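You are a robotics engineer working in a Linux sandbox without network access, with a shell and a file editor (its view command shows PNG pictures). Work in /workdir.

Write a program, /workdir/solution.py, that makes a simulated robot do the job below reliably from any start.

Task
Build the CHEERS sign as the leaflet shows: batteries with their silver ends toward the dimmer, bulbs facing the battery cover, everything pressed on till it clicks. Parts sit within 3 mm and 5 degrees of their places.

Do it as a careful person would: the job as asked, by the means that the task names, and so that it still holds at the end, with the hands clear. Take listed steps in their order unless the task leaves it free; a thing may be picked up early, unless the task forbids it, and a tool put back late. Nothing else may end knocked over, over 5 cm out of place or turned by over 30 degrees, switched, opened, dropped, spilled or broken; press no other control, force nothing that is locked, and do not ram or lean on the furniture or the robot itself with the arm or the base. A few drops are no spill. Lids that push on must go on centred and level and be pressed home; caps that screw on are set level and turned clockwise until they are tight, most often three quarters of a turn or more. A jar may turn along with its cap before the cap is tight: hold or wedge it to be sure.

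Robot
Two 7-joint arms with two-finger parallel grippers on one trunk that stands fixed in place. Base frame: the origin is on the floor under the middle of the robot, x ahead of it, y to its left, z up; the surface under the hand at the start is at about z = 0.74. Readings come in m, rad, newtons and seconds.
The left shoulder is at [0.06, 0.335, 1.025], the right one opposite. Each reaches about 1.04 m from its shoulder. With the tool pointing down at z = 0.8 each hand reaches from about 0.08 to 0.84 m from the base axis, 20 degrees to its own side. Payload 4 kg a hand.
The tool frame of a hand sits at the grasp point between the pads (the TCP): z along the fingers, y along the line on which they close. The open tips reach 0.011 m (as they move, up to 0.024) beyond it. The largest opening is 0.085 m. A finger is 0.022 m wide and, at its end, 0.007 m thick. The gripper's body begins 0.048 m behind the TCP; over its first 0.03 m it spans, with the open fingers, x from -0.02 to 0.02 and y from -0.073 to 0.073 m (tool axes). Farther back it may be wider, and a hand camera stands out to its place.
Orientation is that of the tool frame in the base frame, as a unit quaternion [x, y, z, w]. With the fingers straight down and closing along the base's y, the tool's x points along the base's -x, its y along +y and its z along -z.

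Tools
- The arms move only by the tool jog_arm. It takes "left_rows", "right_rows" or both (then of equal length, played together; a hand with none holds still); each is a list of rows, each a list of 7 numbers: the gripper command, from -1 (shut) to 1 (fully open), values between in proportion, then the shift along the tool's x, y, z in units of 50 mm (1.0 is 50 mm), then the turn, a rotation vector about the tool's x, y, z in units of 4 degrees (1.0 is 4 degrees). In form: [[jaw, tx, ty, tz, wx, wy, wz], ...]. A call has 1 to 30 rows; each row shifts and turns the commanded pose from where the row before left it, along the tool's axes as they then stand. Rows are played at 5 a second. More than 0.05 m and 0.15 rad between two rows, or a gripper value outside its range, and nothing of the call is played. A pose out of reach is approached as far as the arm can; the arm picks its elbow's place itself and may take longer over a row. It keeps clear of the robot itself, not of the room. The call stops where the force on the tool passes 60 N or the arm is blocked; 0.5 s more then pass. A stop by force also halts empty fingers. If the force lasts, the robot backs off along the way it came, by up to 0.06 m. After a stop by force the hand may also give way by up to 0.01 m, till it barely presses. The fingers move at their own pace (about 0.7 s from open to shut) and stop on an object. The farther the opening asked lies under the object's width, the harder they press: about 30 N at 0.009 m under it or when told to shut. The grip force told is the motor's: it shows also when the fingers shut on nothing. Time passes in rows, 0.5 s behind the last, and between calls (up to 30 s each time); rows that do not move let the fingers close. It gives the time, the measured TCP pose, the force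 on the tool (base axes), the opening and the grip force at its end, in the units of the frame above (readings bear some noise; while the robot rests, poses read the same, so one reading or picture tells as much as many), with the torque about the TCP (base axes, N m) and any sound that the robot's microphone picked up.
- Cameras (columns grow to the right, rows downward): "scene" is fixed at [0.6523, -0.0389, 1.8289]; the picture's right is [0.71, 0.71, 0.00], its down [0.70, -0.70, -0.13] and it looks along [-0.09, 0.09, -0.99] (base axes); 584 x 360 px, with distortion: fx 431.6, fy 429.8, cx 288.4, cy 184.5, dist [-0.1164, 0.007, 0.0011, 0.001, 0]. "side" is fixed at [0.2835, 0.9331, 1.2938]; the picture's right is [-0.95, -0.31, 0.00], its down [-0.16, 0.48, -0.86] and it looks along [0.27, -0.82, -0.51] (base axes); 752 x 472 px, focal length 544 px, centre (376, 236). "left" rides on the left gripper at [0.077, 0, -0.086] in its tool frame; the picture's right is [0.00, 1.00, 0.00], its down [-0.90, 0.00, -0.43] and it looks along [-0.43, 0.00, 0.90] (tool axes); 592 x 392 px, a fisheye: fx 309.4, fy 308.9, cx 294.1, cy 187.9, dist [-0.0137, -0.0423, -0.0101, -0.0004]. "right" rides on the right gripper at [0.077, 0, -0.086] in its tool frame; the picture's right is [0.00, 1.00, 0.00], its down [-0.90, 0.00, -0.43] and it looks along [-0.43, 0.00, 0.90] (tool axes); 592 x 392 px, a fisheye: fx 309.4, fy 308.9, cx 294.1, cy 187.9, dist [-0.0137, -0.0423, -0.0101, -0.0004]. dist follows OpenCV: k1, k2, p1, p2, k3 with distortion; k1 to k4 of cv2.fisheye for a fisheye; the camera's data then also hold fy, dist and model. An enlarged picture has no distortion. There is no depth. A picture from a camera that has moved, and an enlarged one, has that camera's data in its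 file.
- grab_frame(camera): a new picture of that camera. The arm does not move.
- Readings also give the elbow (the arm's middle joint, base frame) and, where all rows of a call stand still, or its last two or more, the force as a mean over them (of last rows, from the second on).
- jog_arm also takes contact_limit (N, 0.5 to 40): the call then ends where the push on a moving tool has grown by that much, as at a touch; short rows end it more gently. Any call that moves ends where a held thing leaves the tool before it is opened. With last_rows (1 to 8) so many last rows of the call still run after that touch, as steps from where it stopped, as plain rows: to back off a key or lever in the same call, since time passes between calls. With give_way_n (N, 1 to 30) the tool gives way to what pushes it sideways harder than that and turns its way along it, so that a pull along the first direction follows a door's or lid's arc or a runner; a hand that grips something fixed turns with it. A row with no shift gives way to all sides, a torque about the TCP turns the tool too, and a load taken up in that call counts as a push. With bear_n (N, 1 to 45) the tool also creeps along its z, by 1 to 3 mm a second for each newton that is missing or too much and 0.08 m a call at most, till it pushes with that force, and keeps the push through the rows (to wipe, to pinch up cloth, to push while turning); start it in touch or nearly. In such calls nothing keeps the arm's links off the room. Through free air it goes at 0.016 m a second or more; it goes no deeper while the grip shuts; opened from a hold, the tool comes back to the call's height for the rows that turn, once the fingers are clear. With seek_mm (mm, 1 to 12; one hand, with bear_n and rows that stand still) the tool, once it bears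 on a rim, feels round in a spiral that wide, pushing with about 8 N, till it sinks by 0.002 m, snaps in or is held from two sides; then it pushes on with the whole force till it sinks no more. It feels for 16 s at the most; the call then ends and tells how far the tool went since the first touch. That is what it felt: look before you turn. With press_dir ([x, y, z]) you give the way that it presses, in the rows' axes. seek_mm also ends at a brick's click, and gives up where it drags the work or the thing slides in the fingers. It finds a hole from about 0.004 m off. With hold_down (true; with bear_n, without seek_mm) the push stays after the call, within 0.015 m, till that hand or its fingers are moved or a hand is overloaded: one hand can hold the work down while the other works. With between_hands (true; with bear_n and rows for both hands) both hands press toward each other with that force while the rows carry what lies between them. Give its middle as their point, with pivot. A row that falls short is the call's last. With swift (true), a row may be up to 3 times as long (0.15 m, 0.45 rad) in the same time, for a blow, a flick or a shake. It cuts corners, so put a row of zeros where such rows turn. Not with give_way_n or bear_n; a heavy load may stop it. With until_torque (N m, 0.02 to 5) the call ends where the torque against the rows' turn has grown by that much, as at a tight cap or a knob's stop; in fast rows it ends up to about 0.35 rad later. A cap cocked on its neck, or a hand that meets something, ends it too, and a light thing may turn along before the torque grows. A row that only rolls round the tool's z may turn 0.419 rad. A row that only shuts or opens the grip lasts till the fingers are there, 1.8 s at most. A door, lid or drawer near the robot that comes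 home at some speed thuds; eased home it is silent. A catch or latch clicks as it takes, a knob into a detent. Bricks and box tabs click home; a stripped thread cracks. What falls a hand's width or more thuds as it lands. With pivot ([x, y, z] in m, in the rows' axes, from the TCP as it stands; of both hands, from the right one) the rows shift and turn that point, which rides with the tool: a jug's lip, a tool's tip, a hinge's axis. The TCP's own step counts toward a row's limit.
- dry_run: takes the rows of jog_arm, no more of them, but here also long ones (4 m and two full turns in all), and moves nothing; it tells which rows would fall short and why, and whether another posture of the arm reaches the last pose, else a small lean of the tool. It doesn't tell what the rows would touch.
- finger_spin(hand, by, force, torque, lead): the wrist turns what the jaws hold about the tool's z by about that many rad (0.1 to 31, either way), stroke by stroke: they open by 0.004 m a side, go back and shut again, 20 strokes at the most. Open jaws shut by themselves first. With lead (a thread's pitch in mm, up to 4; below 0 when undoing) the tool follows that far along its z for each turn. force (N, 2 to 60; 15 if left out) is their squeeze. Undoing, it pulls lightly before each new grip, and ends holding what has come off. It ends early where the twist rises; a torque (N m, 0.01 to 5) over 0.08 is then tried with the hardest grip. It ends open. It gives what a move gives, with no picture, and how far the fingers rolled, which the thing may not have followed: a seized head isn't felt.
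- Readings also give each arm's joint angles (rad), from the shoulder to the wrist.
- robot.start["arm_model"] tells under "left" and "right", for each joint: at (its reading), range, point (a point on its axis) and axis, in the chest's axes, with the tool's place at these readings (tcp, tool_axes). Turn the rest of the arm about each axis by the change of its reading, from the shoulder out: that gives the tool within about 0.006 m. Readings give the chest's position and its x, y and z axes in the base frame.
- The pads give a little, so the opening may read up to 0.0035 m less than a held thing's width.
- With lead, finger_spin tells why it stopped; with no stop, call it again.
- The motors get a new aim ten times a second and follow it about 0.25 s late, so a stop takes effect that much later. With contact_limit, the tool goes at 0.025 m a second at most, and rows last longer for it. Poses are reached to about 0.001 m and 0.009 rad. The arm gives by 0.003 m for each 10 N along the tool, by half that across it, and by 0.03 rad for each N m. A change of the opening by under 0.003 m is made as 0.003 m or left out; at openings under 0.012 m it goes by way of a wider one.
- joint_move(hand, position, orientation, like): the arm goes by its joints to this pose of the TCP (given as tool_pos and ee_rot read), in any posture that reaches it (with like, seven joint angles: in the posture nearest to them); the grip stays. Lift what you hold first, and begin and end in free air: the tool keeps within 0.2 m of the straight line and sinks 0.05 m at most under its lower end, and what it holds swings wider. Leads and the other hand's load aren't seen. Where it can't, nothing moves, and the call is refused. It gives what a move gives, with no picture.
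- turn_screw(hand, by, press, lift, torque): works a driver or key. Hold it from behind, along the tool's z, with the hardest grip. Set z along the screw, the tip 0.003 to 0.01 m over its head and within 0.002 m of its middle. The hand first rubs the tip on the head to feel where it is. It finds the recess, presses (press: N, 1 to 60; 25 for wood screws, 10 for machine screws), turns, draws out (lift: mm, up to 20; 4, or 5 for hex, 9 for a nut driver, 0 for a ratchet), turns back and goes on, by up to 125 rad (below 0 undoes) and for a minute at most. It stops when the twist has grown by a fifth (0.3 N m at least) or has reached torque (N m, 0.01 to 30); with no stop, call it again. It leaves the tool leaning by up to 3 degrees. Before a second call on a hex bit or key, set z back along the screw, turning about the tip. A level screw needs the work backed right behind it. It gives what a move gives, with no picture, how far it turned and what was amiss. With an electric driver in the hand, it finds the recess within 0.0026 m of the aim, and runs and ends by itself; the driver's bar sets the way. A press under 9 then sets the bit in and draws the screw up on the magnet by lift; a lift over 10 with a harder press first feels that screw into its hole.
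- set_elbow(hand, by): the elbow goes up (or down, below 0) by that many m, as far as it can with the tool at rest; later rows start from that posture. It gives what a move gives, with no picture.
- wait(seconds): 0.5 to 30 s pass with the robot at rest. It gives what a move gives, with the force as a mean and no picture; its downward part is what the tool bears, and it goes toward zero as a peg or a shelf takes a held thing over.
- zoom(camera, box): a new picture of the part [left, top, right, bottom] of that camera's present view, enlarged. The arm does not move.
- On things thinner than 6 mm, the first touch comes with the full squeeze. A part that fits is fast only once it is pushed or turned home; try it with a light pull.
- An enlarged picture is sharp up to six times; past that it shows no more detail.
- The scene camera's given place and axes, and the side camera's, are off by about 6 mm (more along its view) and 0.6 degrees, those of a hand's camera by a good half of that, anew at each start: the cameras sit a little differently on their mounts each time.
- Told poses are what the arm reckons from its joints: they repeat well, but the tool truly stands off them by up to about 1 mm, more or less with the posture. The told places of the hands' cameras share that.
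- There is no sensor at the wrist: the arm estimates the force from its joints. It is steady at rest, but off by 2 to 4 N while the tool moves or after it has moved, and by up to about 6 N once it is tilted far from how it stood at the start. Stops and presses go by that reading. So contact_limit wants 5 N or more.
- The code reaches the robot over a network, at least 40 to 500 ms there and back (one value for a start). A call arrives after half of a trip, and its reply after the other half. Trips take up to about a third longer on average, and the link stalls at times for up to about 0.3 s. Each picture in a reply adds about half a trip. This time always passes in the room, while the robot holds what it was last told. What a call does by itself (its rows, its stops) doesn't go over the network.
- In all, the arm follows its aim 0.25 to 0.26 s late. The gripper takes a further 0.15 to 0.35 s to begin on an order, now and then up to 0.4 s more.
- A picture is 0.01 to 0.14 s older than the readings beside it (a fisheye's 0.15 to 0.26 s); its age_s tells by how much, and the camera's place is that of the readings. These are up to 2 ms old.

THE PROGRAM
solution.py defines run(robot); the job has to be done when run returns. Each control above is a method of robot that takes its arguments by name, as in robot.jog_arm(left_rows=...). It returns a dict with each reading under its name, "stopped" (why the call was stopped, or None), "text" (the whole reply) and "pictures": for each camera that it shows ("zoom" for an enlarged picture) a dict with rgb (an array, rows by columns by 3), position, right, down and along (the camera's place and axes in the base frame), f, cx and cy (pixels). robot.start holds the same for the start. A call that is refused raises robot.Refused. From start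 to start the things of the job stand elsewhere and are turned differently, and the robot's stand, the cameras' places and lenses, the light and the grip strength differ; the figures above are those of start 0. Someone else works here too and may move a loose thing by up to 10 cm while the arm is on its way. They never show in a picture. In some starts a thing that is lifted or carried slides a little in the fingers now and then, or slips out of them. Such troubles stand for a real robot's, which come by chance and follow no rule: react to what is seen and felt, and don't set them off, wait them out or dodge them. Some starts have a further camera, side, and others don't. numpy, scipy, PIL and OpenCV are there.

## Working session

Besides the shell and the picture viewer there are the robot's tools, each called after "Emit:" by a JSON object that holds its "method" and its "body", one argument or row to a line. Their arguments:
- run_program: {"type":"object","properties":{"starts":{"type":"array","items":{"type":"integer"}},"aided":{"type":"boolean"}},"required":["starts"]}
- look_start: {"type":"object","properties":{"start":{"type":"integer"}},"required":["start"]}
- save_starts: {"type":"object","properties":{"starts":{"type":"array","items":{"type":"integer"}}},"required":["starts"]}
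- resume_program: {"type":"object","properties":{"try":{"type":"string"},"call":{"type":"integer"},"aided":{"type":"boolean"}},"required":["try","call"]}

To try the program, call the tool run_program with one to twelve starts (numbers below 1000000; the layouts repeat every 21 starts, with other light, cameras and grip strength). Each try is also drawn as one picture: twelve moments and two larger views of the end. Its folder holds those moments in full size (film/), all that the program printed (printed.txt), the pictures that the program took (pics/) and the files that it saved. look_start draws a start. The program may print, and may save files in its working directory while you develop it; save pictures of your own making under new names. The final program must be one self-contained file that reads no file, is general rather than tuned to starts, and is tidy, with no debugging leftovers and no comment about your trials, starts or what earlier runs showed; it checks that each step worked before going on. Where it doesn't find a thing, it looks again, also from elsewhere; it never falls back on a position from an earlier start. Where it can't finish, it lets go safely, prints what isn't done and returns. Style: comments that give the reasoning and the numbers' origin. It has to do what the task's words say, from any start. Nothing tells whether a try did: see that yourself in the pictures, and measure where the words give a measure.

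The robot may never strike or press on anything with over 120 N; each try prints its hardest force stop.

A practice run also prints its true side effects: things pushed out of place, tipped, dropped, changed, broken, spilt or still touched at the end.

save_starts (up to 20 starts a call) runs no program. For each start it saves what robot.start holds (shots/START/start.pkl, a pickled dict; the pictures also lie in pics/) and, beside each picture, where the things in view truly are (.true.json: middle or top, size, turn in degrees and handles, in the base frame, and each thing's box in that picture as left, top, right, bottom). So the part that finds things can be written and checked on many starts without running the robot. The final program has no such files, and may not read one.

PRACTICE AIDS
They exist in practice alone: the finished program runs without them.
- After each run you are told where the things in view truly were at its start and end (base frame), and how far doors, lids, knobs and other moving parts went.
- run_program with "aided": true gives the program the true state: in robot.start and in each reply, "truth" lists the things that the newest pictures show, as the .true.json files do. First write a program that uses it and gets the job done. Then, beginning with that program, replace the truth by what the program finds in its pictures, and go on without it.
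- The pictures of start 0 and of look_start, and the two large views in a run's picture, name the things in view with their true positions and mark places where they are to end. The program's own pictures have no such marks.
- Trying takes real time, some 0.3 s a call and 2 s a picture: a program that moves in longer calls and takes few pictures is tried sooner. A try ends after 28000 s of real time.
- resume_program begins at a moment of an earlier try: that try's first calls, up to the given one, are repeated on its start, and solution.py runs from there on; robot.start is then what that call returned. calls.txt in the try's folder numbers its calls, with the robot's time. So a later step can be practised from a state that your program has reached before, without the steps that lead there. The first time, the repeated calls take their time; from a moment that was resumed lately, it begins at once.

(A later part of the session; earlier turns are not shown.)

```bash
cd /workdir && wc -l src/* solution.py && cat src/p1_geometry.py src/p2_shapes.py
```

```text
    94 src/exp_core.py
    82 src/p1_geometry.py
   173 src/p2_shapes.py
   364 src/p3_vision.py
   214 src/p4_table.py
   127 src/p5_arm.py
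   360 src/p6_planner.py
   392 src/p7_job.py
    24 src/z_collect.py
   100 src/z_dev.py
  1812 solution.py
  3742 total
import itertools
import re
from contextlib import contextmanager, suppress
from dataclasses import dataclass, replace
from functools import lru_cache

import cv2
import numpy as np
from scipy.spatial.transform import Rotation

# ------------------------------------------------------------------------------------------
# Poses. Lengths are in mm throughout, and a pose is a 4 x 4 matrix.
# ------------------------------------------------------------------------------------------

TABLE_Z = 740.0   # from the task; the base's height is measured again in the pictures
inv = np.linalg.inv


def shift(x=0.0, y=0.0, z=0.0):
    pose = np.eye(4)
    pose[:3, 3] = x, y, z
    return pose


def spin(axis, angle):
    """Rotation matrices about one coordinate axis, for an array of angles in rad."""
    i, j = (axis + 1) % 3, (axis + 2) % 3
    matrix = np.zeros(np.shape(angle) + (3, 3))
    matrix[..., axis, axis] = 1
    matrix[..., i, i] = matrix[..., j, j] = np.cos(angle)
    matrix[..., j, i] = np.sin(angle)
    matrix[..., i, j] = -np.sin(angle)
    return matrix


def turn(axis, degrees):
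    pose = np.eye(4)
    pose[:3, :3] = spin("xyz".index(axis), np.radians(degrees))
    return pose


def twist(step):
    """The pose for three shifts in mm and a rotation vector in degrees."""
    pose = shift(*step[:3])
    pose[:3, :3] = Rotation.from_rotvec(step[3:], degrees=True).as_matrix()
    return pose


def untwist(pose):
    return np.r_[pose[:3, 3], Rotation.from_matrix(pose[:3, :3]).as_rotvec(degrees=True)]


def carry(pose, points):
    """Points moved by one pose, or by each of a stack of poses."""
    return points @ np.swapaxes(pose[..., :3, :3], -1, -2) + pose[..., None, :3, 3]


def raised(pose, height):
    return shift(z=height) @ pose


def norm(vectors):
    return np.linalg.norm(vectors, axis=-1)


def angle(first, second):
    """Degrees between two unit vectors."""
    return np.degrees(np.arccos(np.clip(np.dot(first, second), -1, 1)))


def slant(tool):
    """Degrees between a tool's fingers and straight down."""
    return angle(tool[:3, 2], (0, 0, -1))


def heading(vector):
    return np.degrees(np.arctan2(vector[1], vector[0]))


DOWN = turn("y", 180)   # fingers straight down, closing along y, camera on the -x side


# ------------------------------------------------------------------------------------------
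# The kit and the gripper. A shape is a list of convex solids (colour, corner points), listed
# from low z to high z. All sizes were measured in calibrated close-ups.
# ------------------------------------------------------------------------------------------

TABLE, YELLOW, GREEN, BLUE, BLACK, BROWN, CREAM, GREY, TAN, BRASS, RED, UNKNOWN = range(12)


def block(xs, ys, zs):
    return np.array(list(itertools.product(xs, ys, zs)), float)


def bevelled(xs, ys, zs, bevel):
    inner = [(low + bevel, high - bevel) for low, high in (xs, ys, zs)]
    return np.vstack([block(xs, *inner[1:]), block(inner[0], ys, inner[2]), block(*inner[:2], zs)])


def arc(x, y, radius, first, last, steps):
    angles = np.radians(np.linspace(first, last, steps + 1))
    return list(zip(x + radius * np.cos(angles), y + radius * np.sin(angles)))


def prism(outline, axis, ends):
    return np.vstack([np.insert(np.array(outline, float), axis, end, axis=1) for end in ends])


def rod(axis, middle, radius, ends, steps=24):
    return prism(arc(*middle, radius, 0, 360, steps)[1:], axis, ends)


def skin(xs, ys, zs, spacing):
    """Points all over the faces of a box, for collision tests."""
    axes = [np.linspace(a, b, int(np.ceil(abs(b - a) / spacing)) + 1) for a, b in (xs, ys, zs)]
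    points = np.stack(np.meshgrid(*axes), -1).reshape(-1, 3)
    return points[((points == points.min(0)) | (points == points.max(0))).any(1)]


BODY = (-8.2, 8.2)   # a figure's front and back


def strokes(*paths):
    """A letter's body: mitred strokes, 12 wide, along paths of (x, z)."""
    solids = []
    for path in map(np.array, paths):
        along = np.diff(path, axis=0) / norm(np.diff(path, axis=0))[:, None]
        across = np.vstack([along[0], along, along[-1]]) @ [[0, 1], [-1, 0]]
        mitre = across[:-1] + across[1:]
        mitre *= 12 / norm(mitre)[:, None] ** 2
        for i in range(len(path) - 1):
            quad = np.vstack([path[i:i + 2] + mitre[i:i + 2], path[i:i + 2] - mitre[i:i + 2]])
            solids.append((YELLOW, prism(quad, 1, BODY)))
    return solids


# A figure stands on its foot at z = 0 and has its bulbs on the -y face.
FOOT = [(BLACK, bevelled((-23.5, 23.5), (-11.5, 11.5), (0, 14), 0.3))]
FIGURES = {
    "C": strokes([(19, 70), *arc(-2, 56, 14, 90, 180, 3), *arc(-2, 34, 14, 180, 270, 3), (19, 20)]),
    "H": strokes([(-16, 14), (-16, 76)], [(16, 14), (16, 76)], [(-16, 45), (16, 45)]),
    "E": strokes([(19, 70), (-16, 70), (-16, 20), (19, 20)], [(-16, 45), (13, 45)]),
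    "R": strokes([(-16, 14), (-16, 70), *arc(2, 57, 13, 90, -90, 5), (-16, 44)],
                 [(2, 44), (16, 22), (16, 14)]),
    "S": strokes([(19, 70), *arc(-3, 57.5, 12.5, 90, 270, 5), *arc(3, 32.5, 12.5, 90, -90, 5),
                  (-19, 20)]),
    "shamrock": [(GREEN, block((-4.5, 4.5), BODY, (14, 54))),
                 (GREEN, block((-7, 7), BODY, (42, 55))),
                 *[(GREEN, rod(1, leaf, 10.4, BODY, 16))
                   for leaf in ((-12, 44.5), (12, 44.5), (0, 62.5))]],
}

# The base: x runs toward the dimmer, y from the battery holders to the figures' sockets.
BASE_TOP = 26.0
SOCKETS = [(54 * (i - 3.5), 27) for i in range(8)]
HOLDERS = [(-43 + 58 * i, -24) for i in (-1, 0, 1)]
DIMMER = (130, -24)


def base_solids():
    solids = [(BROWN, bevelled((-225, 225), (-50, 50), (0, BASE_TOP), 1.0)),
              (BRASS, rod(2, DIMMER, 20.1, (26, 26.05), 48))]
    for x, y in SOCKETS:
        solids.append((BLACK, block((x - 24.5, x + 24.5), (y - 12.5, y + 12.5), (26, 26.05))))
        solids += [(UNKNOWN, rod(2, (x + side, y), 2.3, (26, 36), 6)) for side in (-9.5, 9.5)]
    for x, y in HOLDERS:
        solids.append((BLACK, block((x - 29, x + 29), (y - 11.5, y + 11.5), (26, 30))))
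        for end in (-1, 1):
            solids.append((BLACK, block((x + 26 * end, x + 29 * end), (y - 11.5, y + 11.5), (30, 45))))
            solids += [(BLACK, block((x + 14 * end, x + 26 * end), (y + 7.5 * side, y + 11 * side),
                                     (30, 41))) for side in (-1, 1)]
    return solids + [(UNKNOWN, rod(2, DIMMER, 3, (26, 37), 12))]


SHAPES = {
    **{name: FOOT + body for name, body in FIGURES.items()},
    "battery": [(BLUE, rod(2, (0, 0), 7, (-24.7, 11))), (GREY, rod(2, (0, 0), 7, (11, 24)))],
    "cover": [(BLACK, bevelled((-92, 92), (-15.5, 15.5), (0, 23), 0.4))],
    "knob": [(GREY, rod(2, (0, 0), 11.3, (0, 16.5))), (CREAM, rod(2, (0, 0), 11.15, (16.5, 17.2)))],
    "base": base_solids(),
    "rest": [(TAN, block((-125, 125), (-10.5, 10.5), (0, 6)))],
    # An A3 board that leans back by 27 degrees, in strips so that a relief can follow its slope.
    "leaflet": [(UNKNOWN, carry(turn("x", -27), block((-215, 215), (-3, 6), (z, z + 30))))
                for z in range(0, 300, 30)],
}
CORNERS = {kind: np.vstack([points for _, points in solids]) for kind, solids in SHAPES.items()}
BOUNDS = {kind: np.c_[points.min(0), points.max(0)] for kind, points in CORNERS.items()}
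LENGTHS = {kind: np.ptp(bounds, axis=1).max() for kind, bounds in BOUNDS.items()}


def lying(kind, *turns):
    """Poses in which a thing rests on the plane z = 0, with its middle over the origin."""
    poses = [pose @ shift(*-BOUNDS[kind].mean(1)) for pose in turns]
    return [raised(pose, -carry(pose, CORNERS[kind])[:, 2].min()) for pose in poses]


# A figure lies at 92 degrees, not 90, because its foot is thicker than its body.
UPRIGHT = np.eye(4)
RESTS = {
    **{kind: lying(kind, UPRIGHT, turn("x", 92), turn("x", -92), turn("y", 91), turn("y", -91))
       for kind in FIGURES},
    "battery": lying("battery", turn("y", 90)),
    **{kind: lying(kind, UPRIGHT) for kind in ("cover", "knob", "base", "rest")},
}
# Degrees after which a thing that is turned about its z looks, and fits, the same again.
SYMMETRY = {"knob": 15, "cover": 180, "rest": 180}
# Reversed like this, a thing has the same outline, but its silver end or its bulbs change sides.
REVERSALS = {"battery": shift(z=-13.7) @ turn("x", 180), "H": turn("z", 180), "shamrock": turn("z", 180)}
BULB_LINES = {"H": [(x, z) for x in (-16, 16) for z in range(20, 71, 2)],
              "shamrock": [(x + dx, z + dz) for x, z in ((-12, 44.5), (12, 44.5), (0, 62.5))
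                           for dx in (-3, 0, 3) for dz in (-3, 0, 3)]}


def twins(kind):
    return [turn("z", yaw) for yaw in range(0, 360, SYMMETRY.get(kind, 360))]


@dataclass(eq=False)
class Thing:
    kind: str
    pose: np.ndarray
    seat: np.ndarray = None   # once it is fitted: its pose in the base's frame
    match: float = 1          # how well the last picture bore it out
    sided: float = 0          # how firmly pictures have told which way round it is

    @property
    def middle(self):
        return carry(self.pose, BOUNDS[self.kind].mean(1))[0]

    @property
    def bottom(self):
        return carry(self.pose, CORNERS[self.kind])[:, 2].min()


def fingertip(opening):
    """How far the tips reach past the TCP: the fingers swing on links 59.3 long."""
    return np.sqrt(59.3 ** 2 - (opening / 2 - 5) ** 2) - 35


def finger_boxes(opening, tip):
    """Pads and their backing, as (xs, ys, zs) in the tool's frame."""
    return [((-11, 11), (side * (opening / 2 + inner), side * (opening / 2 + outer)), zs)
            for side in (-1, 1)
            for inner, outer, zs in ((0, 7.5, (tip - 38, tip)), (7.5, 13.5, (tip - 45, tip - 6)))]


def hand_boxes(opening, tip):
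    """The rest of the gripper: knuckles, palm, wrist, camera, and the boxes on the wrist."""
    knuckles = [((-18, 18), (side * min(opening / 2, 22), side * (opening / 2 + 32)), (-95, tip - 42))
                for side in (-1, 1)]
    return knuckles + [((-20, 20), (-42, 42), (-95, -48)), ((-40, 40), (-40, 40), (-200, -92)),
                       ((63, 99), (-15, 15), (-118, -82)), ((-57, -35), (-16, 16), (-124, -84)),
                       ((35, 80), (-45, 45), (-165, -140))]
```

```bash
cd /workdir && cat src/p3_vision.py
```

```text
# ------------------------------------------------------------------------------------------
# Seeing. The shapes are drawn into a picture and compared with it: coarsely by their colours,
# then finely by their edges.
# ------------------------------------------------------------------------------------------

# Typical colours as red, green and blue relative to the table's, in the order of the names.
SHADES = np.array([(0.9, 0.9, 0.9), (1.03, 0.82, 0.27), (0.26, 0.67, 0.39), (0.29, 0.41, 0.68),
                   (0.22, 0.22, 0.21), (0.43, 0.31, 0.24), (1.15, 1.14, 1.11), (0.7, 0.7, 0.68),
                   (0.85, 0.68, 0.46), (0.91, 0.75, 0.38), (0.5, 0.15, 0.13), (1, 1, 1)])
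# What a colour (the row) may pass for in glare or in deep shadow.
LOOKALIKES = np.eye(len(SHADES), dtype=bool)
LOOKALIKES[BLACK, GREY] = LOOKALIKES[YELLOW, TAN] = LOOKALIKES[BROWN, [BLACK, GREY, TAN]] = True
# The colour by which each kind is looked for.
SOUGHT = {YELLOW: ("C", "H", "E", "R", "S"), GREEN: ("shamrock",), BLUE: ("battery",),
          TAN: ("rest",), BLACK: ("cover",), CREAM: ("knob",)}


def tones(rgb):
    """Brightness, which shadows change and so counts less, and two hues, which they leave."""
    red, green, blue = np.moveaxis(np.log(rgb + 0.03), -1, 0)
    return np.stack([0.2 * (red + green + blue), red - blue, green - (red + blue) / 2], -1)


def balanced(rgb):
    """The picture divided by the table's colour, which takes out cast, exposure and vignette."""
    rgb = rgb.astype(np.float32)
    small = cv2.resize(rgb, None, fx=0.125, fy=0.125, interpolation=cv2.INTER_AREA)
    light, pale = small.mean(2), np.ptp(small, axis=2) < 0.3 * small.max(2)
    if pale.sum() < 50:
        return rgb / max(rgb.max(), 1)
    table = pale & (light > 0.75 * np.percentile(light[pale], 90))
    white = np.median(small[table], 0)
    table &= np.ptp(small / white, axis=2) < 0.12
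    weight = cv2.GaussianBlur(table.astype(np.float32), (0, 0), 7)[..., None]
    local = (cv2.GaussianBlur(small * table[..., None], (0, 0), 7) + 0.02 * white) / (weight + 0.02)
    return rgb / cv2.resize(np.maximum(local, 1), rgb.shape[1::-1])


def classify(rgb):
    """A colour name for each pixel. Glare adds white and shadow darkens, but neither changes the
    hue much: red is at -24 degrees, brown -8, tan 4, yellow 12, green 110 and blue -170."""
    red, green, blue = np.moveaxis(cv2.GaussianBlur(rgb, (0, 0), 1.0), -1, 0)
    light, warm, lime = (red + green + blue) / 3, red - blue, green - (red + blue) / 2
    hue = np.digitize(np.degrees(np.arctan2(lime, warm)), (-70, -17, -1.5, 6.5, 50, 150))
    chroma = np.hypot(warm, lime)
    # Wood is never as saturated as a letter: its chroma stays under 0.85 of its lightness.
    vivid = np.array([[BLUE, BROWN, BROWN, TAN, YELLOW, GREEN, BLUE],
                      [BLUE, RED, BROWN, YELLOW, YELLOW, GREEN, BLUE]], np.uint8)[1 * (chroma > 0.85 * light), hue]
    # Yellow has to be strong, since a letter also tints the table in its gaps. Glare may halve
    # that over a whole face; so does the blur along an edge, but only a few pixels wide.
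    needed = 0.04 + light * np.array([0.15, 0.09, 0.09, 0.25, 0.4, 0.15, 0.15])[hue]
    washed = opened(np.isin(vivid, (YELLOW, GREEN)) & (light > 0.75) & (abs(chroma / needed - 0.85) < 0.3), 5)
    # Grey is deep shadow, or black with glare on it. Cream is 7 to 25 % lighter than the table round it.
    neutral = np.array([BLACK, GREY, TABLE], np.uint8)[np.digitize(light, (0.36, 0.62))]
    around = cv2.medianBlur(np.clip(200 * light, 0, 200).astype(np.uint8), 81) / 200
    neutral[light > 1.06 * np.maximum(around, 0.8)] = CREAM
    return np.where((chroma > needed) | washed, vivid, neutral)


def opened(mask, pixels):
    """A mask without its parts that are thinner than so many pixels."""
    return cv2.morphologyEx(mask.astype(np.uint8), cv2.MORPH_OPEN, np.ones((pixels, pixels))) > 0


def grown(mask, pixels):
    disc = cv2.getStructuringElement(cv2.MORPH_ELLIPSE, (2 * pixels + 1, 2 * pixels + 1))
    return cv2.dilate(mask.astype(np.uint8), disc) > 0


def fill(canvas, outline, value):
    cv2.fillConvexPoly(canvas, np.round(outline * 16).astype(np.int32), value, shift=4)


class View:
    """One enlarged (so undistorted) picture from a hand's camera."""

    def __init__(self, picture, tool, mount, blinds):
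        """The camera is taken to ride on the tool's pose, so that what it measures is true relative
        to the fingers in any posture. blinds are the robot's own solids."""
        self.tool, self.mount = tool, mount
        self.focal, self.centre = picture["f"], np.array([picture["cx"], picture["cy"]])
        self.rgb = balanced(picture["rgb"])
        self.colours = classify(self.rgb)
        self.inlay = self.colours == RED   # a letter's front has a red groove; it counts as the letter
        self.colours[self.inlay] = YELLOW
        blind = np.zeros_like(self.colours)
        for _, _, outline in self.silhouettes([(UNKNOWN, solid) for solid in blinds], np.eye(4)):
            fill(blind, outline, 1)
        self.blind = grown(blind, 3)
        self.fringe = grown(np.pad(self.blind[1:-1, 1:-1], 1, constant_values=True), 4)

    @property
    def camera(self):
        return self.tool @ self.mount.pose

    def distance(self, thing):
        return norm(thing.middle - self.camera[:3, 3])

    def pixels(self, points, pose=UPRIGHT):
        local = carry(inv(self.camera) @ pose, points)
        return self.focal * local[:, :2] / np.maximum(local[:, 2:], 1) + self.centre

    def ray(self, pixel):
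        return self.camera[:3, :3] @ np.r_[(pixel - self.centre) / self.focal, 1]

    def ground(self, pixel, height):
        """Where a pixel's ray meets a level plane."""
        ray = self.ray(pixel)
        return self.camera[:3, 3] + ray * (height - self.camera[2, 3]) / min(ray[2], -1e-3)

    def read(self, image, pixels, outside):
        column, row = np.round(pixels).astype(int).T
        inside = (column >= 0) & (row >= 0) & (column < image.shape[1]) & (row < image.shape[0])
        return np.where(inside, image[row * inside, column * inside], outside)

    def shows_whole(self, thing):
        return not self.read(self.fringe, self.pixels(thing_skin(thing.kind), thing.pose), True).any()

    def silhouettes(self, solids, pose):
        """Colour, corners and pixels of each solid's outline, the hindmost solid first."""
        seen_from = inv(self.camera) @ pose
        below = inv(seen_from)[2, 3] < solids[0][1][:, 2].max()
        for colour, corners in solids[::-1] if below else solids:
            # What lies less than 25 mm ahead of the lens is cut off.
            depth = corners @ seen_from[2, :3] + seen_from[2, 3] - 25
            front = depth > 0
            if not front.any():
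                continue
            if not front.all():
                share = depth[front, None] / (depth[front, None] - depth[~front])
                cuts = corners[front, None] + share[..., None] * (corners[~front] - corners[front, None])
                corners = np.vstack([corners[front], cuts.reshape(-1, 3)])
            local = carry(seen_from, corners)
            pixels = self.focal * local[:, :2] / local[:, 2:] + self.centre
            hull = cv2.convexHull(pixels.astype(np.float32), returnPoints=False).ravel()
            yield colour, corners[hull], pixels[hull]

    def drawing(self, things):
        """The colour that each pixel should have, and the index of the thing that it shows."""
        base = next((thing for thing in things if thing.kind == "base"), None)

        def layer(thing):
            if thing is base or thing.kind == "rest":
                return (2 if thing is base else 0), 0
            behind = False
            if base:   # the base hides what lies beyond the face of it that is turned away
                point, eye = carry(inv(base.pose), np.array([thing.middle, self.camera[:3, 3]]))
                nearest = np.clip(point, (-225, -50, 0), (225, 50, BASE_TOP))
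                behind = (eye - nearest) @ (point - nearest) < 0
            return (1 if behind else 3), -self.distance(thing)

        colours, owners = np.zeros_like(self.colours), np.full_like(self.colours, 255)
        for thing in sorted(things, key=layer):
            for colour, _, outline in self.silhouettes(SHAPES[thing.kind], thing.pose):
                fill(colours, outline, colour)
                fill(owners, outline, things.index(thing))
        colours[self.blind], owners[self.blind] = UNKNOWN, 254
        return colours, owners

    def rim(self, thing, things, drawing):
        """Points every 2 mm along the thing's visible edges, with the edges' outward normals in
        the picture and the step in tone that is expected across them."""
        found = [(np.zeros((0, 3)), np.zeros((0, 2)), np.zeros(0, int))]
        for colour, corners, pixels in self.silhouettes(SHAPES[thing.kind], thing.pose):
            sides, steps = np.roll(corners, -1, 0) - corners, np.roll(pixels, -1, 0) - pixels
            run = np.r_[0, np.cumsum(norm(sides))]
            marks = np.arange(1, run[-1], 2.0)
            side = np.searchsorted(run, marks) - 1
            points = corners[side] + sides[side] * ((marks - run[side]) / norm(sides[side]))[:, None]
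            normals = steps[side] @ [[0, -1], [1, 0]] / (norm(steps[side])[:, None] + 1e-9)
            found.append((points, normals, np.full(len(side), colour)))
        points, normals, inner = map(np.concatenate, zip(*found))
        colours, owners = drawing
        pixels = self.pixels(points, thing.pose)
        outer = self.read(colours, pixels + 2.5 * normals, UNKNOWN)
        keep = ((self.read(colours, pixels - 2 * normals, UNKNOWN) == inner) & (inner != UNKNOWN)
                & (self.read(owners, pixels - 2 * normals, 255) == things.index(thing))
                & (outer != inner) & (outer != UNKNOWN)
                & ~((inner == GREY) & (outer == TABLE)))   # grey on the table looks like shadow
        return points[keep], normals[keep], tones(SHADES[inner[keep]]) - tones(SHADES[outer[keep]])

    def edges(self, pixels, normals, contrast, span):
        """How far along its normal each edge truly lies, within span pixels; nan if unseen."""
        if not len(pixels):
            return np.zeros(0)
        steps = np.arange(-span - 3, span + 4)
        grid = (pixels[:, None] + steps[:, None] * normals[:, None]).astype(np.float32)
        along = (normals @ [[0, 1], [-1, 0]]).astype(np.float32)[:, None]
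        profile = sum(cv2.remap(self.rgb, grid + k * along, None, cv2.INTER_LINEAR,
                                borderMode=cv2.BORDER_REPLICATE) for k in (-1, 0, 1)) / 3
        tone = np.einsum("nsc,nc->ns", tones(profile), contrast) / norm(contrast)[:, None] ** 2
        drop = tone[:, 1:-5] + tone[:, 2:-4] - tone[:, 4:-2] - tone[:, 5:-1]
        best = np.argmax(np.sqrt(np.maximum(drop, 0)) * (1 - 0.3 * (steps[3:-3] / span) ** 2), 1)
        # The fraction of a pixel comes from the plain colours: the logarithm would bias it.
        rows = np.arange(len(pixels))
        window = profile[rows[:, None], best[:, None] + np.arange(7)]
        slope = np.einsum("nsc,nc->ns", np.diff(window, axis=1), window[:, -1] - window[:, 0])
        slope = np.maximum(slope, 1e-6) ** 2
        offset = best - span + slope @ np.arange(-2.5, 3) / slope.sum(1)
        return np.where(drop[rows, best] > 0.4, offset, np.nan)

    def judge(self, thing, things):
        """The share of the thing that is in sight, and how well the picture bears it out (0..1)."""
        colours, owners = drawing = self.drawing(things)
        mine = owners == things.index(thing)
        probes = self.pixels(skin(*BOUNDS[thing.kind], 12), thing.pose)
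        in_sight = np.isin(self.read(owners, probes, 254), (255, things.index(thing))).mean()
        points, normals, contrast = self.rim(thing, things, drawing)
        if len(points) < 8:
            return 0.0, 0.0
        pixels = self.pixels(points, thing.pose)
        slack = 1 + 0.8 * self.focal / self.distance(thing)
        on_edge = np.mean(abs(self.edges(pixels, normals, contrast, int(slack) + 2)) < slack)
        # Its colours must be where they are drawn, and not in its gaps: a C also fits on an E.
        box = np.zeros_like(colours)
        for _, _, outline in self.silhouettes([(UNKNOWN, block(*BOUNDS[thing.kind]))], thing.pose):
            fill(box, outline, 1)
        telling = mine & ~np.isin(colours, (GREY, UNKNOWN, BRASS))
        spilt = (box > 0) & (owners == 255) & (self.colours == YELLOW)
        coloured = (telling & LOOKALIKES[colours, self.colours]).sum() / max((telling | spilt).sum(), 1)
        return in_sight, min(coloured, on_edge + 0.15)

    def silver_ridge(self, pose):
        """How much lighter than both its flanks a battery's silver end is: 0.1 to 1 if it is
        there, and about 0 for the bare table, even in a shadow."""
        across = np.cross(pose[:3, 2], pose[:3, 3] - self.camera[:3, 3])
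        offsets = np.arange(-9, 9.1, 0.5)[:, None] * across / norm(across)
        grid = np.array([self.pixels(pose[:3, 3] + z * pose[:3, 2] + offsets) for z in range(14, 23)])
        if self.read(self.blind, grid[:, 10:-10].reshape(-1, 2), True).any():
            return np.nan
        light = np.log(np.median(cv2.remap(self.rgb.mean(2), grid.astype(np.float32), None, cv2.INTER_LINEAR,
                                           borderMode=cv2.BORDER_REPLICATE), 0) + 0.03)
        flanks = np.maximum(np.minimum.accumulate(light), np.minimum.accumulate(light[::-1])[::-1])
        return (light - flanks)[7:-7].max()

    def right_way_round(self, thing):
        """1 if the thing is the way round that its pose has it, -1 if its marking is on the other
        side, 0 if this view doesn't tell."""
        if thing.kind == "battery":
            lead = self.silver_ridge(thing.pose) - self.silver_ridge(thing.pose @ REVERSALS["battery"])
            return int(lead > 0.06) - int(lead < -0.06)
        if thing.kind not in FIGURES:
            return 1
        # Seen from more than 50 degrees aside, a letter's thickness hides its gaps.
        eye = carry(inv(thing.pose), self.camera[:3, 3])[0] - (0, 0, 45)
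        facing = -eye[1] / norm(eye)
        if abs(facing) < 0.65 or thing.kind not in BULB_LINES:
            return int(abs(facing) >= 0.65)
        # A figure's back is plain, while bulbs dot its front.
        face = np.array([(x, BODY[int(facing < 0)], z) for x, z in BULB_LINES[thing.kind]])
        pixels = self.pixels(face, thing.pose)
        hidden = self.read(self.blind, pixels, True)
        if hidden.mean() > 0.3:
            return 0
        plain = (self.colours == FIGURES[thing.kind][0][0]) & ~self.inlay
        dotted = 1 - self.read(plain, pixels, False)[~hidden].mean()
        return int(np.sign(facing)) * (int(dotted > 0.15) - int(dotted < 0.05))


@dataclass
class Freedom:
    """Lets adjust() move an item's pose; spread is the expected error along and about the
    axes of frame, in mm and degrees."""
    item: object
    frame: np.ndarray
    spread: tuple


def sliding(thing, mm=20.0, degrees=20.0):
    return Freedom(thing, shift(*thing.middle), (mm, mm, 0, 0, 0, degrees))


def adjust(views, things, freedoms, spans):
    """Move poses till their edges lie on the pictures' edges, seeking these over ever smaller
    spans (in mm). Returns the mean miss in pixels, with misses capped at 2."""
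    starts = [freedom.item.pose for freedom in freedoms]
    spread = np.concatenate([freedom.spread for freedom in freedoms]).astype(float)
    free = np.flatnonzero(spread)
    movers = [freedom.item for freedom in freedoms if freedom.item in things]
    riders = [(thing, base) for base in movers if base.kind == "base"
              for thing in things if thing.seat is not None]
    movers += [thing for thing, _ in riders]

    def apply(values):
        steps = np.zeros(len(spread))
        steps[free] = values * spread[free]
        for freedom, start, step in zip(freedoms, starts, steps.reshape(-1, 6)):
            freedom.item.pose = freedom.frame @ twist(step) @ inv(freedom.frame) @ start
        for thing, base in riders:
            thing.pose = base.pose @ thing.seat

    def misses(values):
        apply(values)
        return np.concatenate([(view.pixels(points, thing.pose) * normals).sum(1) - found
                               for view, thing, points, normals, found, _ in matches])

    values = np.zeros(len(free))
    for span in spans:
        matches = []
        for view in views:
            drawing = view.drawing(things)
            for thing in movers:
                points, normals, contrast = view.rim(thing, things, drawing)
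                pixels = view.pixels(points, thing.pose)
                reach = int(np.clip(span * view.focal / view.distance(thing), 2, 60))
                found = (pixels * normals).sum(1) + view.edges(pixels, normals, contrast, reach)
                matches.append((view, thing, points, normals, found, np.full(len(found), reach)))
        scale = np.maximum(0.7, np.concatenate([match[-1] for match in matches]) / 4)
        miss = misses(values)
        seen = np.isfinite(miss)
        slopes = np.array([misses(values + 1e-4 * step) - miss for step in np.eye(len(free))]).T[seen] * 1e4
        change = np.zeros(len(free))
        for _ in range(6):
            # Neighbouring points err alike, so each counts as if it were three times as noisy.
            weight = 1 / (scale[seen] ** 2 + (miss[seen] + slopes @ change) ** 2) / 9
            change = -np.linalg.solve(slopes.T * weight @ slopes + np.eye(len(free)),
                                      slopes.T * weight @ miss[seen] + values)
        values = values + change
        miss = misses(values)
    return np.fmin(abs(miss), 2).mean() if len(miss) else 2.0


def best_matches(view, evidence, blob, kinds):
    """Things of these kinds, in any resting pose, that cover a blob of pixels, each with its score
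    relative to the first and best. evidence names each pixel's colour, or UNKNOWN."""
    rows, columns = np.nonzero(blob)
    centre = np.array([columns.mean(), rows.mean()])
    spot = view.ground(centre, TABLE_Z + 12)
    size = view.focal * LENGTHS[kinds[0]] / norm(spot - view.camera[:3, 3])
    zoom = 40 / size   # the thing is drawn some 40 pixels long, on a square of 80
    margin = int(np.clip(zoom * max(np.ptp(rows), np.ptp(columns)) / 2 - 10, 8, 40))
    side = 80 + 2 * margin
    patch = cv2.warpAffine(evidence, np.c_[zoom * np.eye(2), side / 2 - zoom * centre], (side, side),
                           flags=cv2.INTER_NEAREST, borderValue=UNKNOWN)
    names = sorted({colour for colour, _ in SHAPES[kinds[0]]} - {GREY, UNKNOWN})
    votes = np.dstack([np.select([patch == name, (patch == GREY) & (name == BLACK), patch == UNKNOWN],
                                 [1, 0.2, -0.1], -1) for name in names]).astype(np.float32)

    def trial(kind, rest, yaw, at):
        pose = shift(at[0], at[1], TABLE_Z) @ turn("z", yaw) @ rest
        middle = Thing(kind, pose).middle
        origin = view.pixels(middle)[0]
        sketch = np.zeros((80, 80), np.uint8)
        for colour, _, outline in view.silhouettes(SHAPES[kind], pose):
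            fill(sketch, zoom * (outline - origin) + 40, colour)
        template = np.dstack([sketch == name for name in names]).astype(np.float32)
        _, score, _, where = cv2.minMaxLoc(cv2.matchTemplate(votes, template, cv2.TM_CCORR))
        return score, kind, rest, yaw, view.ground(centre + (np.array(where) - margin) / zoom, middle[2])

    def score(result):
        return result[0]

    coarse = []
    for kind in kinds:
        for rest in RESTS[kind]:
            at = view.ground(centre, TABLE_Z + Thing(kind, rest).middle[2])
            for yaws in np.array_split(np.arange(0, SYMMETRY.get(kind, 360), 12), 2):
                coarse.append(max((trial(kind, rest, yaw, at) for yaw in yaws), key=score))
    fine = sorted((max((trial(kind, rest, yaw + more, at) for more in range(-9, 10, 3)), key=score)
                   for _, kind, rest, yaw, at in sorted(coarse, key=score)[-7:]), key=score, reverse=True)
    return [(points / max(fine[0][0], 1), Thing(kind, shift(at[0], at[1], TABLE_Z) @ turn("z", yaw) @ rest))
            for points, kind, rest, yaw, at in fine]
```

```bash
cd /workdir && cat src/p4_table.py src/p5_arm.py
```

```text
def sighted_leaflet(first, second, base):
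    """The leaflet, from its print as matched between two views; None if it isn't seen."""
    sift = cv2.SIFT_create(3000)
    (marks_1, looks_1), (marks_2, looks_2) = (
        sift.detectAndCompute(np.clip(180 * view.rgb.mean(2), 0, 255).astype(np.uint8),
                              (~view.blind).astype(np.uint8)) for view in (first, second))
    if min(len(marks_1), len(marks_2)) < 2:
        return None
    points = []
    for match, runner_up in cv2.BFMatcher().knnMatch(looks_1, looks_2, k=2):
        if match.distance < 0.8 * runner_up.distance:
            eyes = np.array([view.camera[:3, 3] for view in (first, second)])
            rays = np.array([first.ray(marks_1[match.queryIdx].pt), second.ray(marks_2[match.trainIdx].pt)])
            lengths = np.linalg.lstsq(np.c_[rays[0], -rays[1]], eyes[1] - eyes[0])[0]
            ends = eyes + lengths[:, None] * rays
            if norm(ends[0] - ends[1]) < 3:
                points.append(ends.mean(0) - base.pose[:3, 3])
    # It stands behind the base, and is the only thing there that is higher than the parts.
    x, y, z = np.reshape(points, (-1, 3)).T
    foot = x - z * np.tan(np.radians(27))
    keep = (z > 35) & (z < 280) & (foot > 120) & (foot < 450) & (abs(y) < 400)
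    for tolerance in (50, 25, 12):
        if keep.sum() < 12:
            return None
        line = np.polyfit(y[keep], foot[keep], 1)
        keep &= abs(np.polyval(line, y) - foot) < tolerance
    level = y + line[0] * z * np.tan(np.radians(27))
    middle = np.percentile(level[keep], (1, 99)).mean()
    return Thing("leaflet", shift(*base.pose[:2, 3], TABLE_Z) @ shift(np.polyval(line, middle), middle)
                 @ turn("z", -90 - np.degrees(np.arctan(line[0]))))


class Table:
    """What is known about the things on the table. Every picture brings it up to date."""

    # The least and greatest area, in mm2, of a blob that is followed up: from about a third of
    # the thing's own, to several things in a heap. Large cream blobs are just light on the table.
    AREAS = {TAN: (1500, 9000), YELLOW: (400, 15000), GREEN: (350, 6000), BLUE: (180, 2500),
             BLACK: (2200, 16000), CREAM: (170, 700)}
    # Matches as View.judge() gives them: a right pose scores about 0.9, a wrong one under 0.5.
    SURE, LIKELY = 0.8, 0.6

    def __init__(self):
        self.things = []
        self.base = None
        self.carried = None   # the thing that is in a hand

    def loose(self, kind=None):
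        return [thing for thing in self.things if thing.kind in PINCHES and thing.seat is None
                and kind in (None, thing.kind)]

    def fix(self, thing, seat):
        """From now on a part rides with the base. The batteries vanish under their cover."""
        thing.seat, thing.match = seat, 1
        if thing.kind == "cover":
            self.things = [other for other in self.things if other.kind != "battery"]
        self.carry_fitted()

    def carry_fitted(self):
        for thing in self.things:
            if thing.seat is not None:
                thing.pose = self.base.pose @ thing.seat

    def find_base(self, view):
        """Take the base from a view that shows all of it. Returns whether it was there."""
        for blob in self.blobs(view, view.colours == BROWN, (8000, 70000), whole=False)[:3]:
            evidence = np.where(view.blind, UNKNOWN, view.colours).astype(np.uint8)
            _, base = best_matches(view, evidence, blob, ("base",))[0]
            scene = [base] + [replace(thing, pose=base.pose @ thing.seat)
                              for thing in self.things if thing.seat is not None]
            adjust([view], scene, [Freedom(base, shift(*base.middle), (30, 30, 5, 0, 0, 10))],
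                   (15, 10, 6, 3, 2))
            in_sight, match = view.judge(base, scene)
            if in_sight > 0.7 and match > self.LIKELY:
                if self.base is None:
                    self.base = base
                    self.things.append(base)
                self.base.pose = raised(base.pose, TABLE_Z - base.pose[2, 3])
                self.carry_fitted()
                return True
        return False

    def follow_base(self, view):
        """Measure the base again where it shows. Returns False if it has gone from its place."""
        if view.judge(self.base, self.things)[0] < 0.08 or view.distance(self.base) > 600:
            return True
        before = self.base.pose
        adjust([view], self.things, [sliding(self.base, 4, 1)], (9, 5, 3, 1.5, 1))
        in_sight, match = view.judge(self.base, self.things)
        if match < self.LIKELY:
            self.base.pose = before
        self.carry_fitted()
        return match > 0.5 or in_sight < 0.12

    def update(self, view):
        """Measure the loose things in sight, forget those that have gone, and add new ones."""
        doubted = []
        for thing in sorted(self.things, key=view.distance):
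            if (thing.kind in ("base", "leaflet") or thing.seat is not None or thing is self.carried
                    or not self.well_placed(view, thing.middle)
                    or view.judge(thing, self.things)[0] < 0.7):
                continue
            self.measure(view, thing)
            if thing.match < self.LIKELY:
                self.things.remove(thing)
            elif thing.match < self.SURE and view.shows_whole(thing):
                self.things.remove(thing)
                doubted.append(thing)
        known = len(self.things)
        for colour, kinds in SOUGHT.items():
            # The kit has one knob and one cover, and light and shade can mimic both.
            if colour not in (CREAM, BLACK) or not any(thing.kind in kinds and thing.match > 0.75
                                                       for thing in self.things):
                self.discover(view, colour, kinds)
        # What fits only fairly well is kept, unless something that fits clearly better has been found
        # in its place, in a view that can tell the two apart.
        newcomers = self.things[known:]
        for thing in doubted:
            rivals = [new for new in newcomers if new in self.things
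                      and norm(new.middle - thing.middle) < 0.6 * min(LENGTHS[new.kind], LENGTHS[thing.kind])]
            if not any(new.match > thing.match + 0.05 and (new.sided or not thing.sided) for new in rivals):
                self.things = [other for other in self.things if other not in rivals] + [thing]

    @staticmethod
    def well_placed(view, point):
        """Near enough, and seen steeply enough, to tell a part by its outline."""
        line = view.camera[:3, 3] - point
        return norm(line) < 600 and line[2] > (0.45 if norm(line) < 280 else 0.6) * norm(line)

    def measure(self, view, thing):
        """A thing lies flat on what is under it. One picture tells heights badly, so only one that
        is perched on something, or fits poorly, may take another height and slope."""
        perched = self.settle(view, thing)
        miss = adjust([view], self.things, [sliding(thing)], (6, 3, 1.5, 1))
        if (view.distance(thing) < 280 and thing.kind != "rest"
                and (perched or view.judge(thing, self.things)[1] < self.LIKELY)):
            before, middle = thing.pose, thing.middle
            roll = 0 if thing.kind == "battery" else 8
            frame = shift(*middle) @ turn("z", heading(before[:3, 2]))
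            better = adjust([view], self.things, [Freedom(thing, frame, (8, 8, 6, roll, 8, 8))],
                            (4, 3, 1.5, 1))
            if better > 0.75 * miss or angle(thing.pose[2, :3], before[2, :3]) < 4:
                thing.pose = before
            self.set_height(view, thing, max(thing.bottom, TABLE_Z))
        thing.match = view.judge(thing, self.things)[1]
        # The nearer a view, the more its word counts.
        thing.sided += view.right_way_round(thing) * (200 / view.distance(thing)) ** 2
        if thing.sided < 0:
            thing.pose, thing.sided = thing.pose @ REVERSALS[thing.kind], -thing.sided

    def settle(self, view, thing):
        """Put a thing on the table, or on the base or the cell rest if it would reach into them.
        Returns whether it is on one of these two."""
        floor = 0
        for support in self.things:
            if support.kind in ("base", "rest") and thing.kind != "rest":
                points = carry(inv(support.pose) @ thing.pose, thing_skin(thing.kind))
                if (abs(points[:, :2]) < BOUNDS[support.kind][:2, 1] - 3).all(1).mean() > 0.12:
                    floor = max(floor, BASE_TOP if support is self.base else BOUNDS["rest"][2, 1])
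        self.set_height(view, thing, TABLE_Z + floor)
        return floor > 0

    @staticmethod
    def set_height(view, thing, bottom):
        """Move a thing along the line of sight, so that it keeps its place in the picture."""
        line = view.camera[:3, 3] - thing.middle
        thing.pose = shift(*line * (bottom - thing.bottom) / line[2]) @ thing.pose

    def blobs(self, view, mask, areas, whole=True):
        """Patches of a mask that lie on the table, the largest first."""
        _, labels, stats, centres = cv2.connectedComponentsWithStats(opened(mask, 3).astype(np.uint8))
        found = []
        for label in 1 + np.argsort(-stats[1:, cv2.CC_STAT_AREA]):
            spot = view.ground(centres[label], TABLE_Z + 12)
            area = stats[label, cv2.CC_STAT_AREA] * (norm(spot - view.camera[:3, 3]) / view.focal) ** 2
            if areas[0] < area < areas[1] and (self.base is None or self.covers(spot)):
                blob = labels == label
                if not whole or self.well_placed(view, spot) and not (blob & view.fringe).any():
                    found.append(blob)
        return found

    def covers(self, point):
        """The table's top reaches about 350 before the base and 660 to each side. What stands
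        more than 380 behind it is out of reach, and no part of the kit."""
        x, y = point[:2] - self.base.pose[:2, 3]
        return -340 < x < 380 and abs(y) < 640

    def discover(self, view, colour, kinds):
        tried = np.zeros_like(view.blind)
        for _ in range(12):
            drawn, owners = view.drawing(self.things)
            # What is drawn is explained, unless it is the base or the rest with something on it.
            beneath = [i for i, thing in enumerate(self.things) if thing.kind in ("base", "rest")]
            covered = (np.isin(owners, beneath) & ~grown(np.isin(drawn, (BRASS, UNKNOWN)), 2)
                       & ~grown(drawn == colour, 2) & (view.colours != drawn))
            evidence = np.where(grown(owners != 255, 2) & ~covered, UNKNOWN, view.colours).astype(np.uint8)
            blobs = self.blobs(view, (evidence == colour) & ~tried, self.AREAS[colour])
            if not blobs:
                return
            best, best_merit = None, 0
            for score, thing in best_matches(view, evidence, blobs[0], kinds)[:5]:
                if score > best_merit:
                    self.things.append(thing)
                    self.measure(view, thing)
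                    in_sight = view.judge(thing, self.things)[0]
                    self.things.remove(thing)
                    if in_sight > 0.6 and thing.match > self.LIKELY and score * thing.match > best_merit:
                        best, best_merit = thing, score * thing.match
            if best:
                self.things.append(best)
            else:
                tried |= blobs[0]


# ------------------------------------------------------------------------------------------
# An arm: its geometry, and the robot's controls in terms of poses.
# ------------------------------------------------------------------------------------------

class Setback(Exception):
    """A step did not work; the job looks again and plans anew."""


class Impasse(Exception):
    """Nothing is left to try."""


@dataclass
class Mount:
    pose: np.ndarray   # a camera's, in the tool's frame


class Arm:
    # The left arm as robot.start["arm_model"] describes it; the right arm is its mirror image.
    SHOULDER = np.array([60.0, 330.0, 1025.0])
    UPPER_ARM = np.array([0.0, 11.8, 420.8])
    FOREARM = np.array([0.0, -13.0, 314.3])
    HAND = 309.5
    # The joints' ranges, less 0.2 rad for jog_arm to work in. The elbow (4th) and the wrist
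    # (6th) also stay a little bent, since a straight one can't follow a line.
    LOWEST = np.array([-2.85, -2.0, -2.85, 0.35, -2.85, 0.3, -2.85])
    HIGHEST = np.array([2.85, 2.0, 2.85, 2.33, 2.85, 1.88, 2.85])
    SWIVELS = np.linspace(-1.2, 1.2, 13)   # the third joint's angles that are tried

    def __init__(self, robot, side):
        self.robot, self.side = robot, side
        self.mirror = np.diag([1.0, 1.0 if side == "left" else -1.0, 1.0, 1.0])
        self.shoulder = self.mirror[:3, :3] @ self.SHOULDER
        self.opening = 85.0    # as last asked for
        self.clicked = False   # whether a click has been heard since this was last cleared
        self.note(robot.start)
        picture = robot.start["pictures"][side]
        camera = shift(*1000 * np.array(picture["position"]))
        camera[:3, :3] = Rotation.from_matrix(np.c_[picture["right"], picture["down"], picture["along"]]).as_matrix()
        self.mount = Mount(inv(self.pose) @ camera)

    def note(self, reply):
        self.pose = shift(*1000 * np.array(reply[f"{self.side}_tool_pos"]))
        self.pose[:3, :3] = Rotation.from_quat(reply[f"{self.side}_ee_rot"]).as_matrix()
        self.joints = np.array(reply[f"{self.side}_joint angles"])
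        self.width = 1000 * reply[f"{self.side}_width"]
        self.clicked |= bool(re.search(r"^heard.*(snap|click)", reply.get("text", ""), re.MULTILINE))
        return reply

    def chain(self, joints):
        """For rows of joint angles: the tool's poses, and ten points along the arm's links."""
        q = np.atleast_2d(joints).T
        upper = spin(2, -q[0]) @ spin(1, q[1])
        lower = upper @ spin(2, q[2]) @ spin(1, q[3])
        tools = np.tile(np.eye(4), (q.shape[1], 1, 1))
        tools[:, :3, :3] = lower @ spin(2, q[4]) @ spin(1, q[5]) @ spin(2, q[6] + np.pi)
        links = np.stack([upper @ self.UPPER_ARM, lower @ self.FOREARM, self.HAND * tools[:, :3, 2]], 1)
        points = self.SHOULDER + np.clip(np.arange(10)[:, None] / 3 - np.arange(3), 0, 1) @ links
        tools[:, :3, 3] = points[:, -1]
        return self.mirror @ tools @ self.mirror, points @ self.mirror[:3, :3]

    def postures(self, tool):
        """Joint angles that give a tool pose, a row for each of SWIVELS; nan where none do."""
        tool, q3 = self.mirror @ tool @ self.mirror, self.SWIVELS
        wrist = tool[:3, 3] - self.HAND * tool[:3, 2] - self.SHOULDER
        (_, a1, l1), (_, a2, l2) = self.UPPER_ARM, self.FOREARM
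        # The wrist's distance fixes the elbow, its height the second joint, its bearing the first.
        straight, aside = 2 * l1 * l2, 2 * a1 * l2 * np.sin(q3)
        rest = wrist @ wrist - a1 ** 2 - a2 ** 2 - l1 ** 2 - l2 ** 2 - 2 * a1 * a2 * np.cos(q3)
        with np.errstate(invalid="ignore"):
            q4 = np.arctan2(aside, straight) + np.arccos(rest / np.hypot(straight, aside))
            elbow = spin(2, q3) @ spin(1, q4)
            span = elbow @ self.FOREARM + self.UPPER_ARM
            q2 = np.arccos(wrist[2] / np.hypot(span[:, 0], span[:, 2])) - np.arctan2(span[:, 0], span[:, 2])
        span = np.einsum("nij,nj->ni", spin(1, q2), span)
        q1 = np.arctan2(span[:, 1], span[:, 0]) - np.arctan2(wrist[1], wrist[0])
        hand = np.swapaxes(spin(2, -q1) @ spin(1, q2) @ elbow, 1, 2) @ tool[:3, :3]
        joints = np.c_[q1, q2, q3, q4, np.arctan2(hand[:, 1, 2], hand[:, 0, 2]),
                       np.arccos(np.clip(hand[:, 2, 2], -1, 1)), np.arctan2(-hand[:, 2, 1], hand[:, 2, 0])]
        joints[~((joints > self.LOWEST) & (joints < self.HIGHEST)).all(1)] = np.nan
        return joints

    def solids(self, whole):
        """What of this arm can block a camera's view: the fingers alone, or all of it."""
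        tip = fingertip(self.width)
        boxes = finger_boxes(self.width, tip) + hand_boxes(self.width, tip)[:None if whole else 3]
        solids = [carry(self.pose, block(*box)) for box in boxes]
        if whole:
            points, cube = self.chain(self.joints)[1][0], block(*[(-60, 60)] * 3)
            solids += [np.vstack([a + cube, b + cube]) for a, b in zip(points[:8], points[1:9])]
        return solids

    def play(self, steps, **options):
        """Rows from steps of three shifts in mm and a turn in degrees, in the tool's axes."""
        rows = [[self.opening / 42.5 - 1, *np.divide(step, (50, 50, 50, 4, 4, 4))] for step in steps]
        return self.note(self.robot.jog_arm(**{f"{self.side}_rows": np.array(rows).tolist()}, **options))

    def jog(self, goal, stride=20.0, **options):
        """Go straight to a pose, from the measured one, in rows of about stride mm."""
        way = untwist(inv(self.pose) @ goal)
        count = int(np.clip(np.ceil(max(norm(way[:3]) / stride, norm(way[3:]) / 5)), 1, 30))
        turned = Rotation.from_rotvec(np.outer(np.arange(count) / -count, way[3:]), degrees=True)
        return self.play(np.c_[turned.apply(way[:3]), np.tile(way[3:], (count, 1))] / count, **options)

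    def swing(self, joints):
        """Go to a posture by turning all joints evenly. With a load, joint_move refuses some long
        ways but takes their halves."""
        tool = self.chain(joints)[0][0]
        try:
            return self.note(self.robot.joint_move(
                hand=self.side, position=(tool[:3, 3] / 1000).tolist(),
                orientation=Rotation.from_matrix(tool[:3, :3]).as_quat().tolist(), like=joints.tolist()))
        except self.robot.Refused:
            if abs(joints - self.joints).max() < 0.3:
                raise
        reply = self.swing((self.joints + joints) / 2)
        return reply if reply["stopped"] else self.swing(joints)

    def set_opening(self, opening):
        self.opening = float(np.clip(opening, 0, 85))
        self.play([np.zeros(6)])

    def press(self, force, **options):
        """Push straight down for 2 s."""
        self.play(np.zeros((10, 6)), bear_n=force, press_dir=(-self.pose[2, :3]).tolist(), **options)
```

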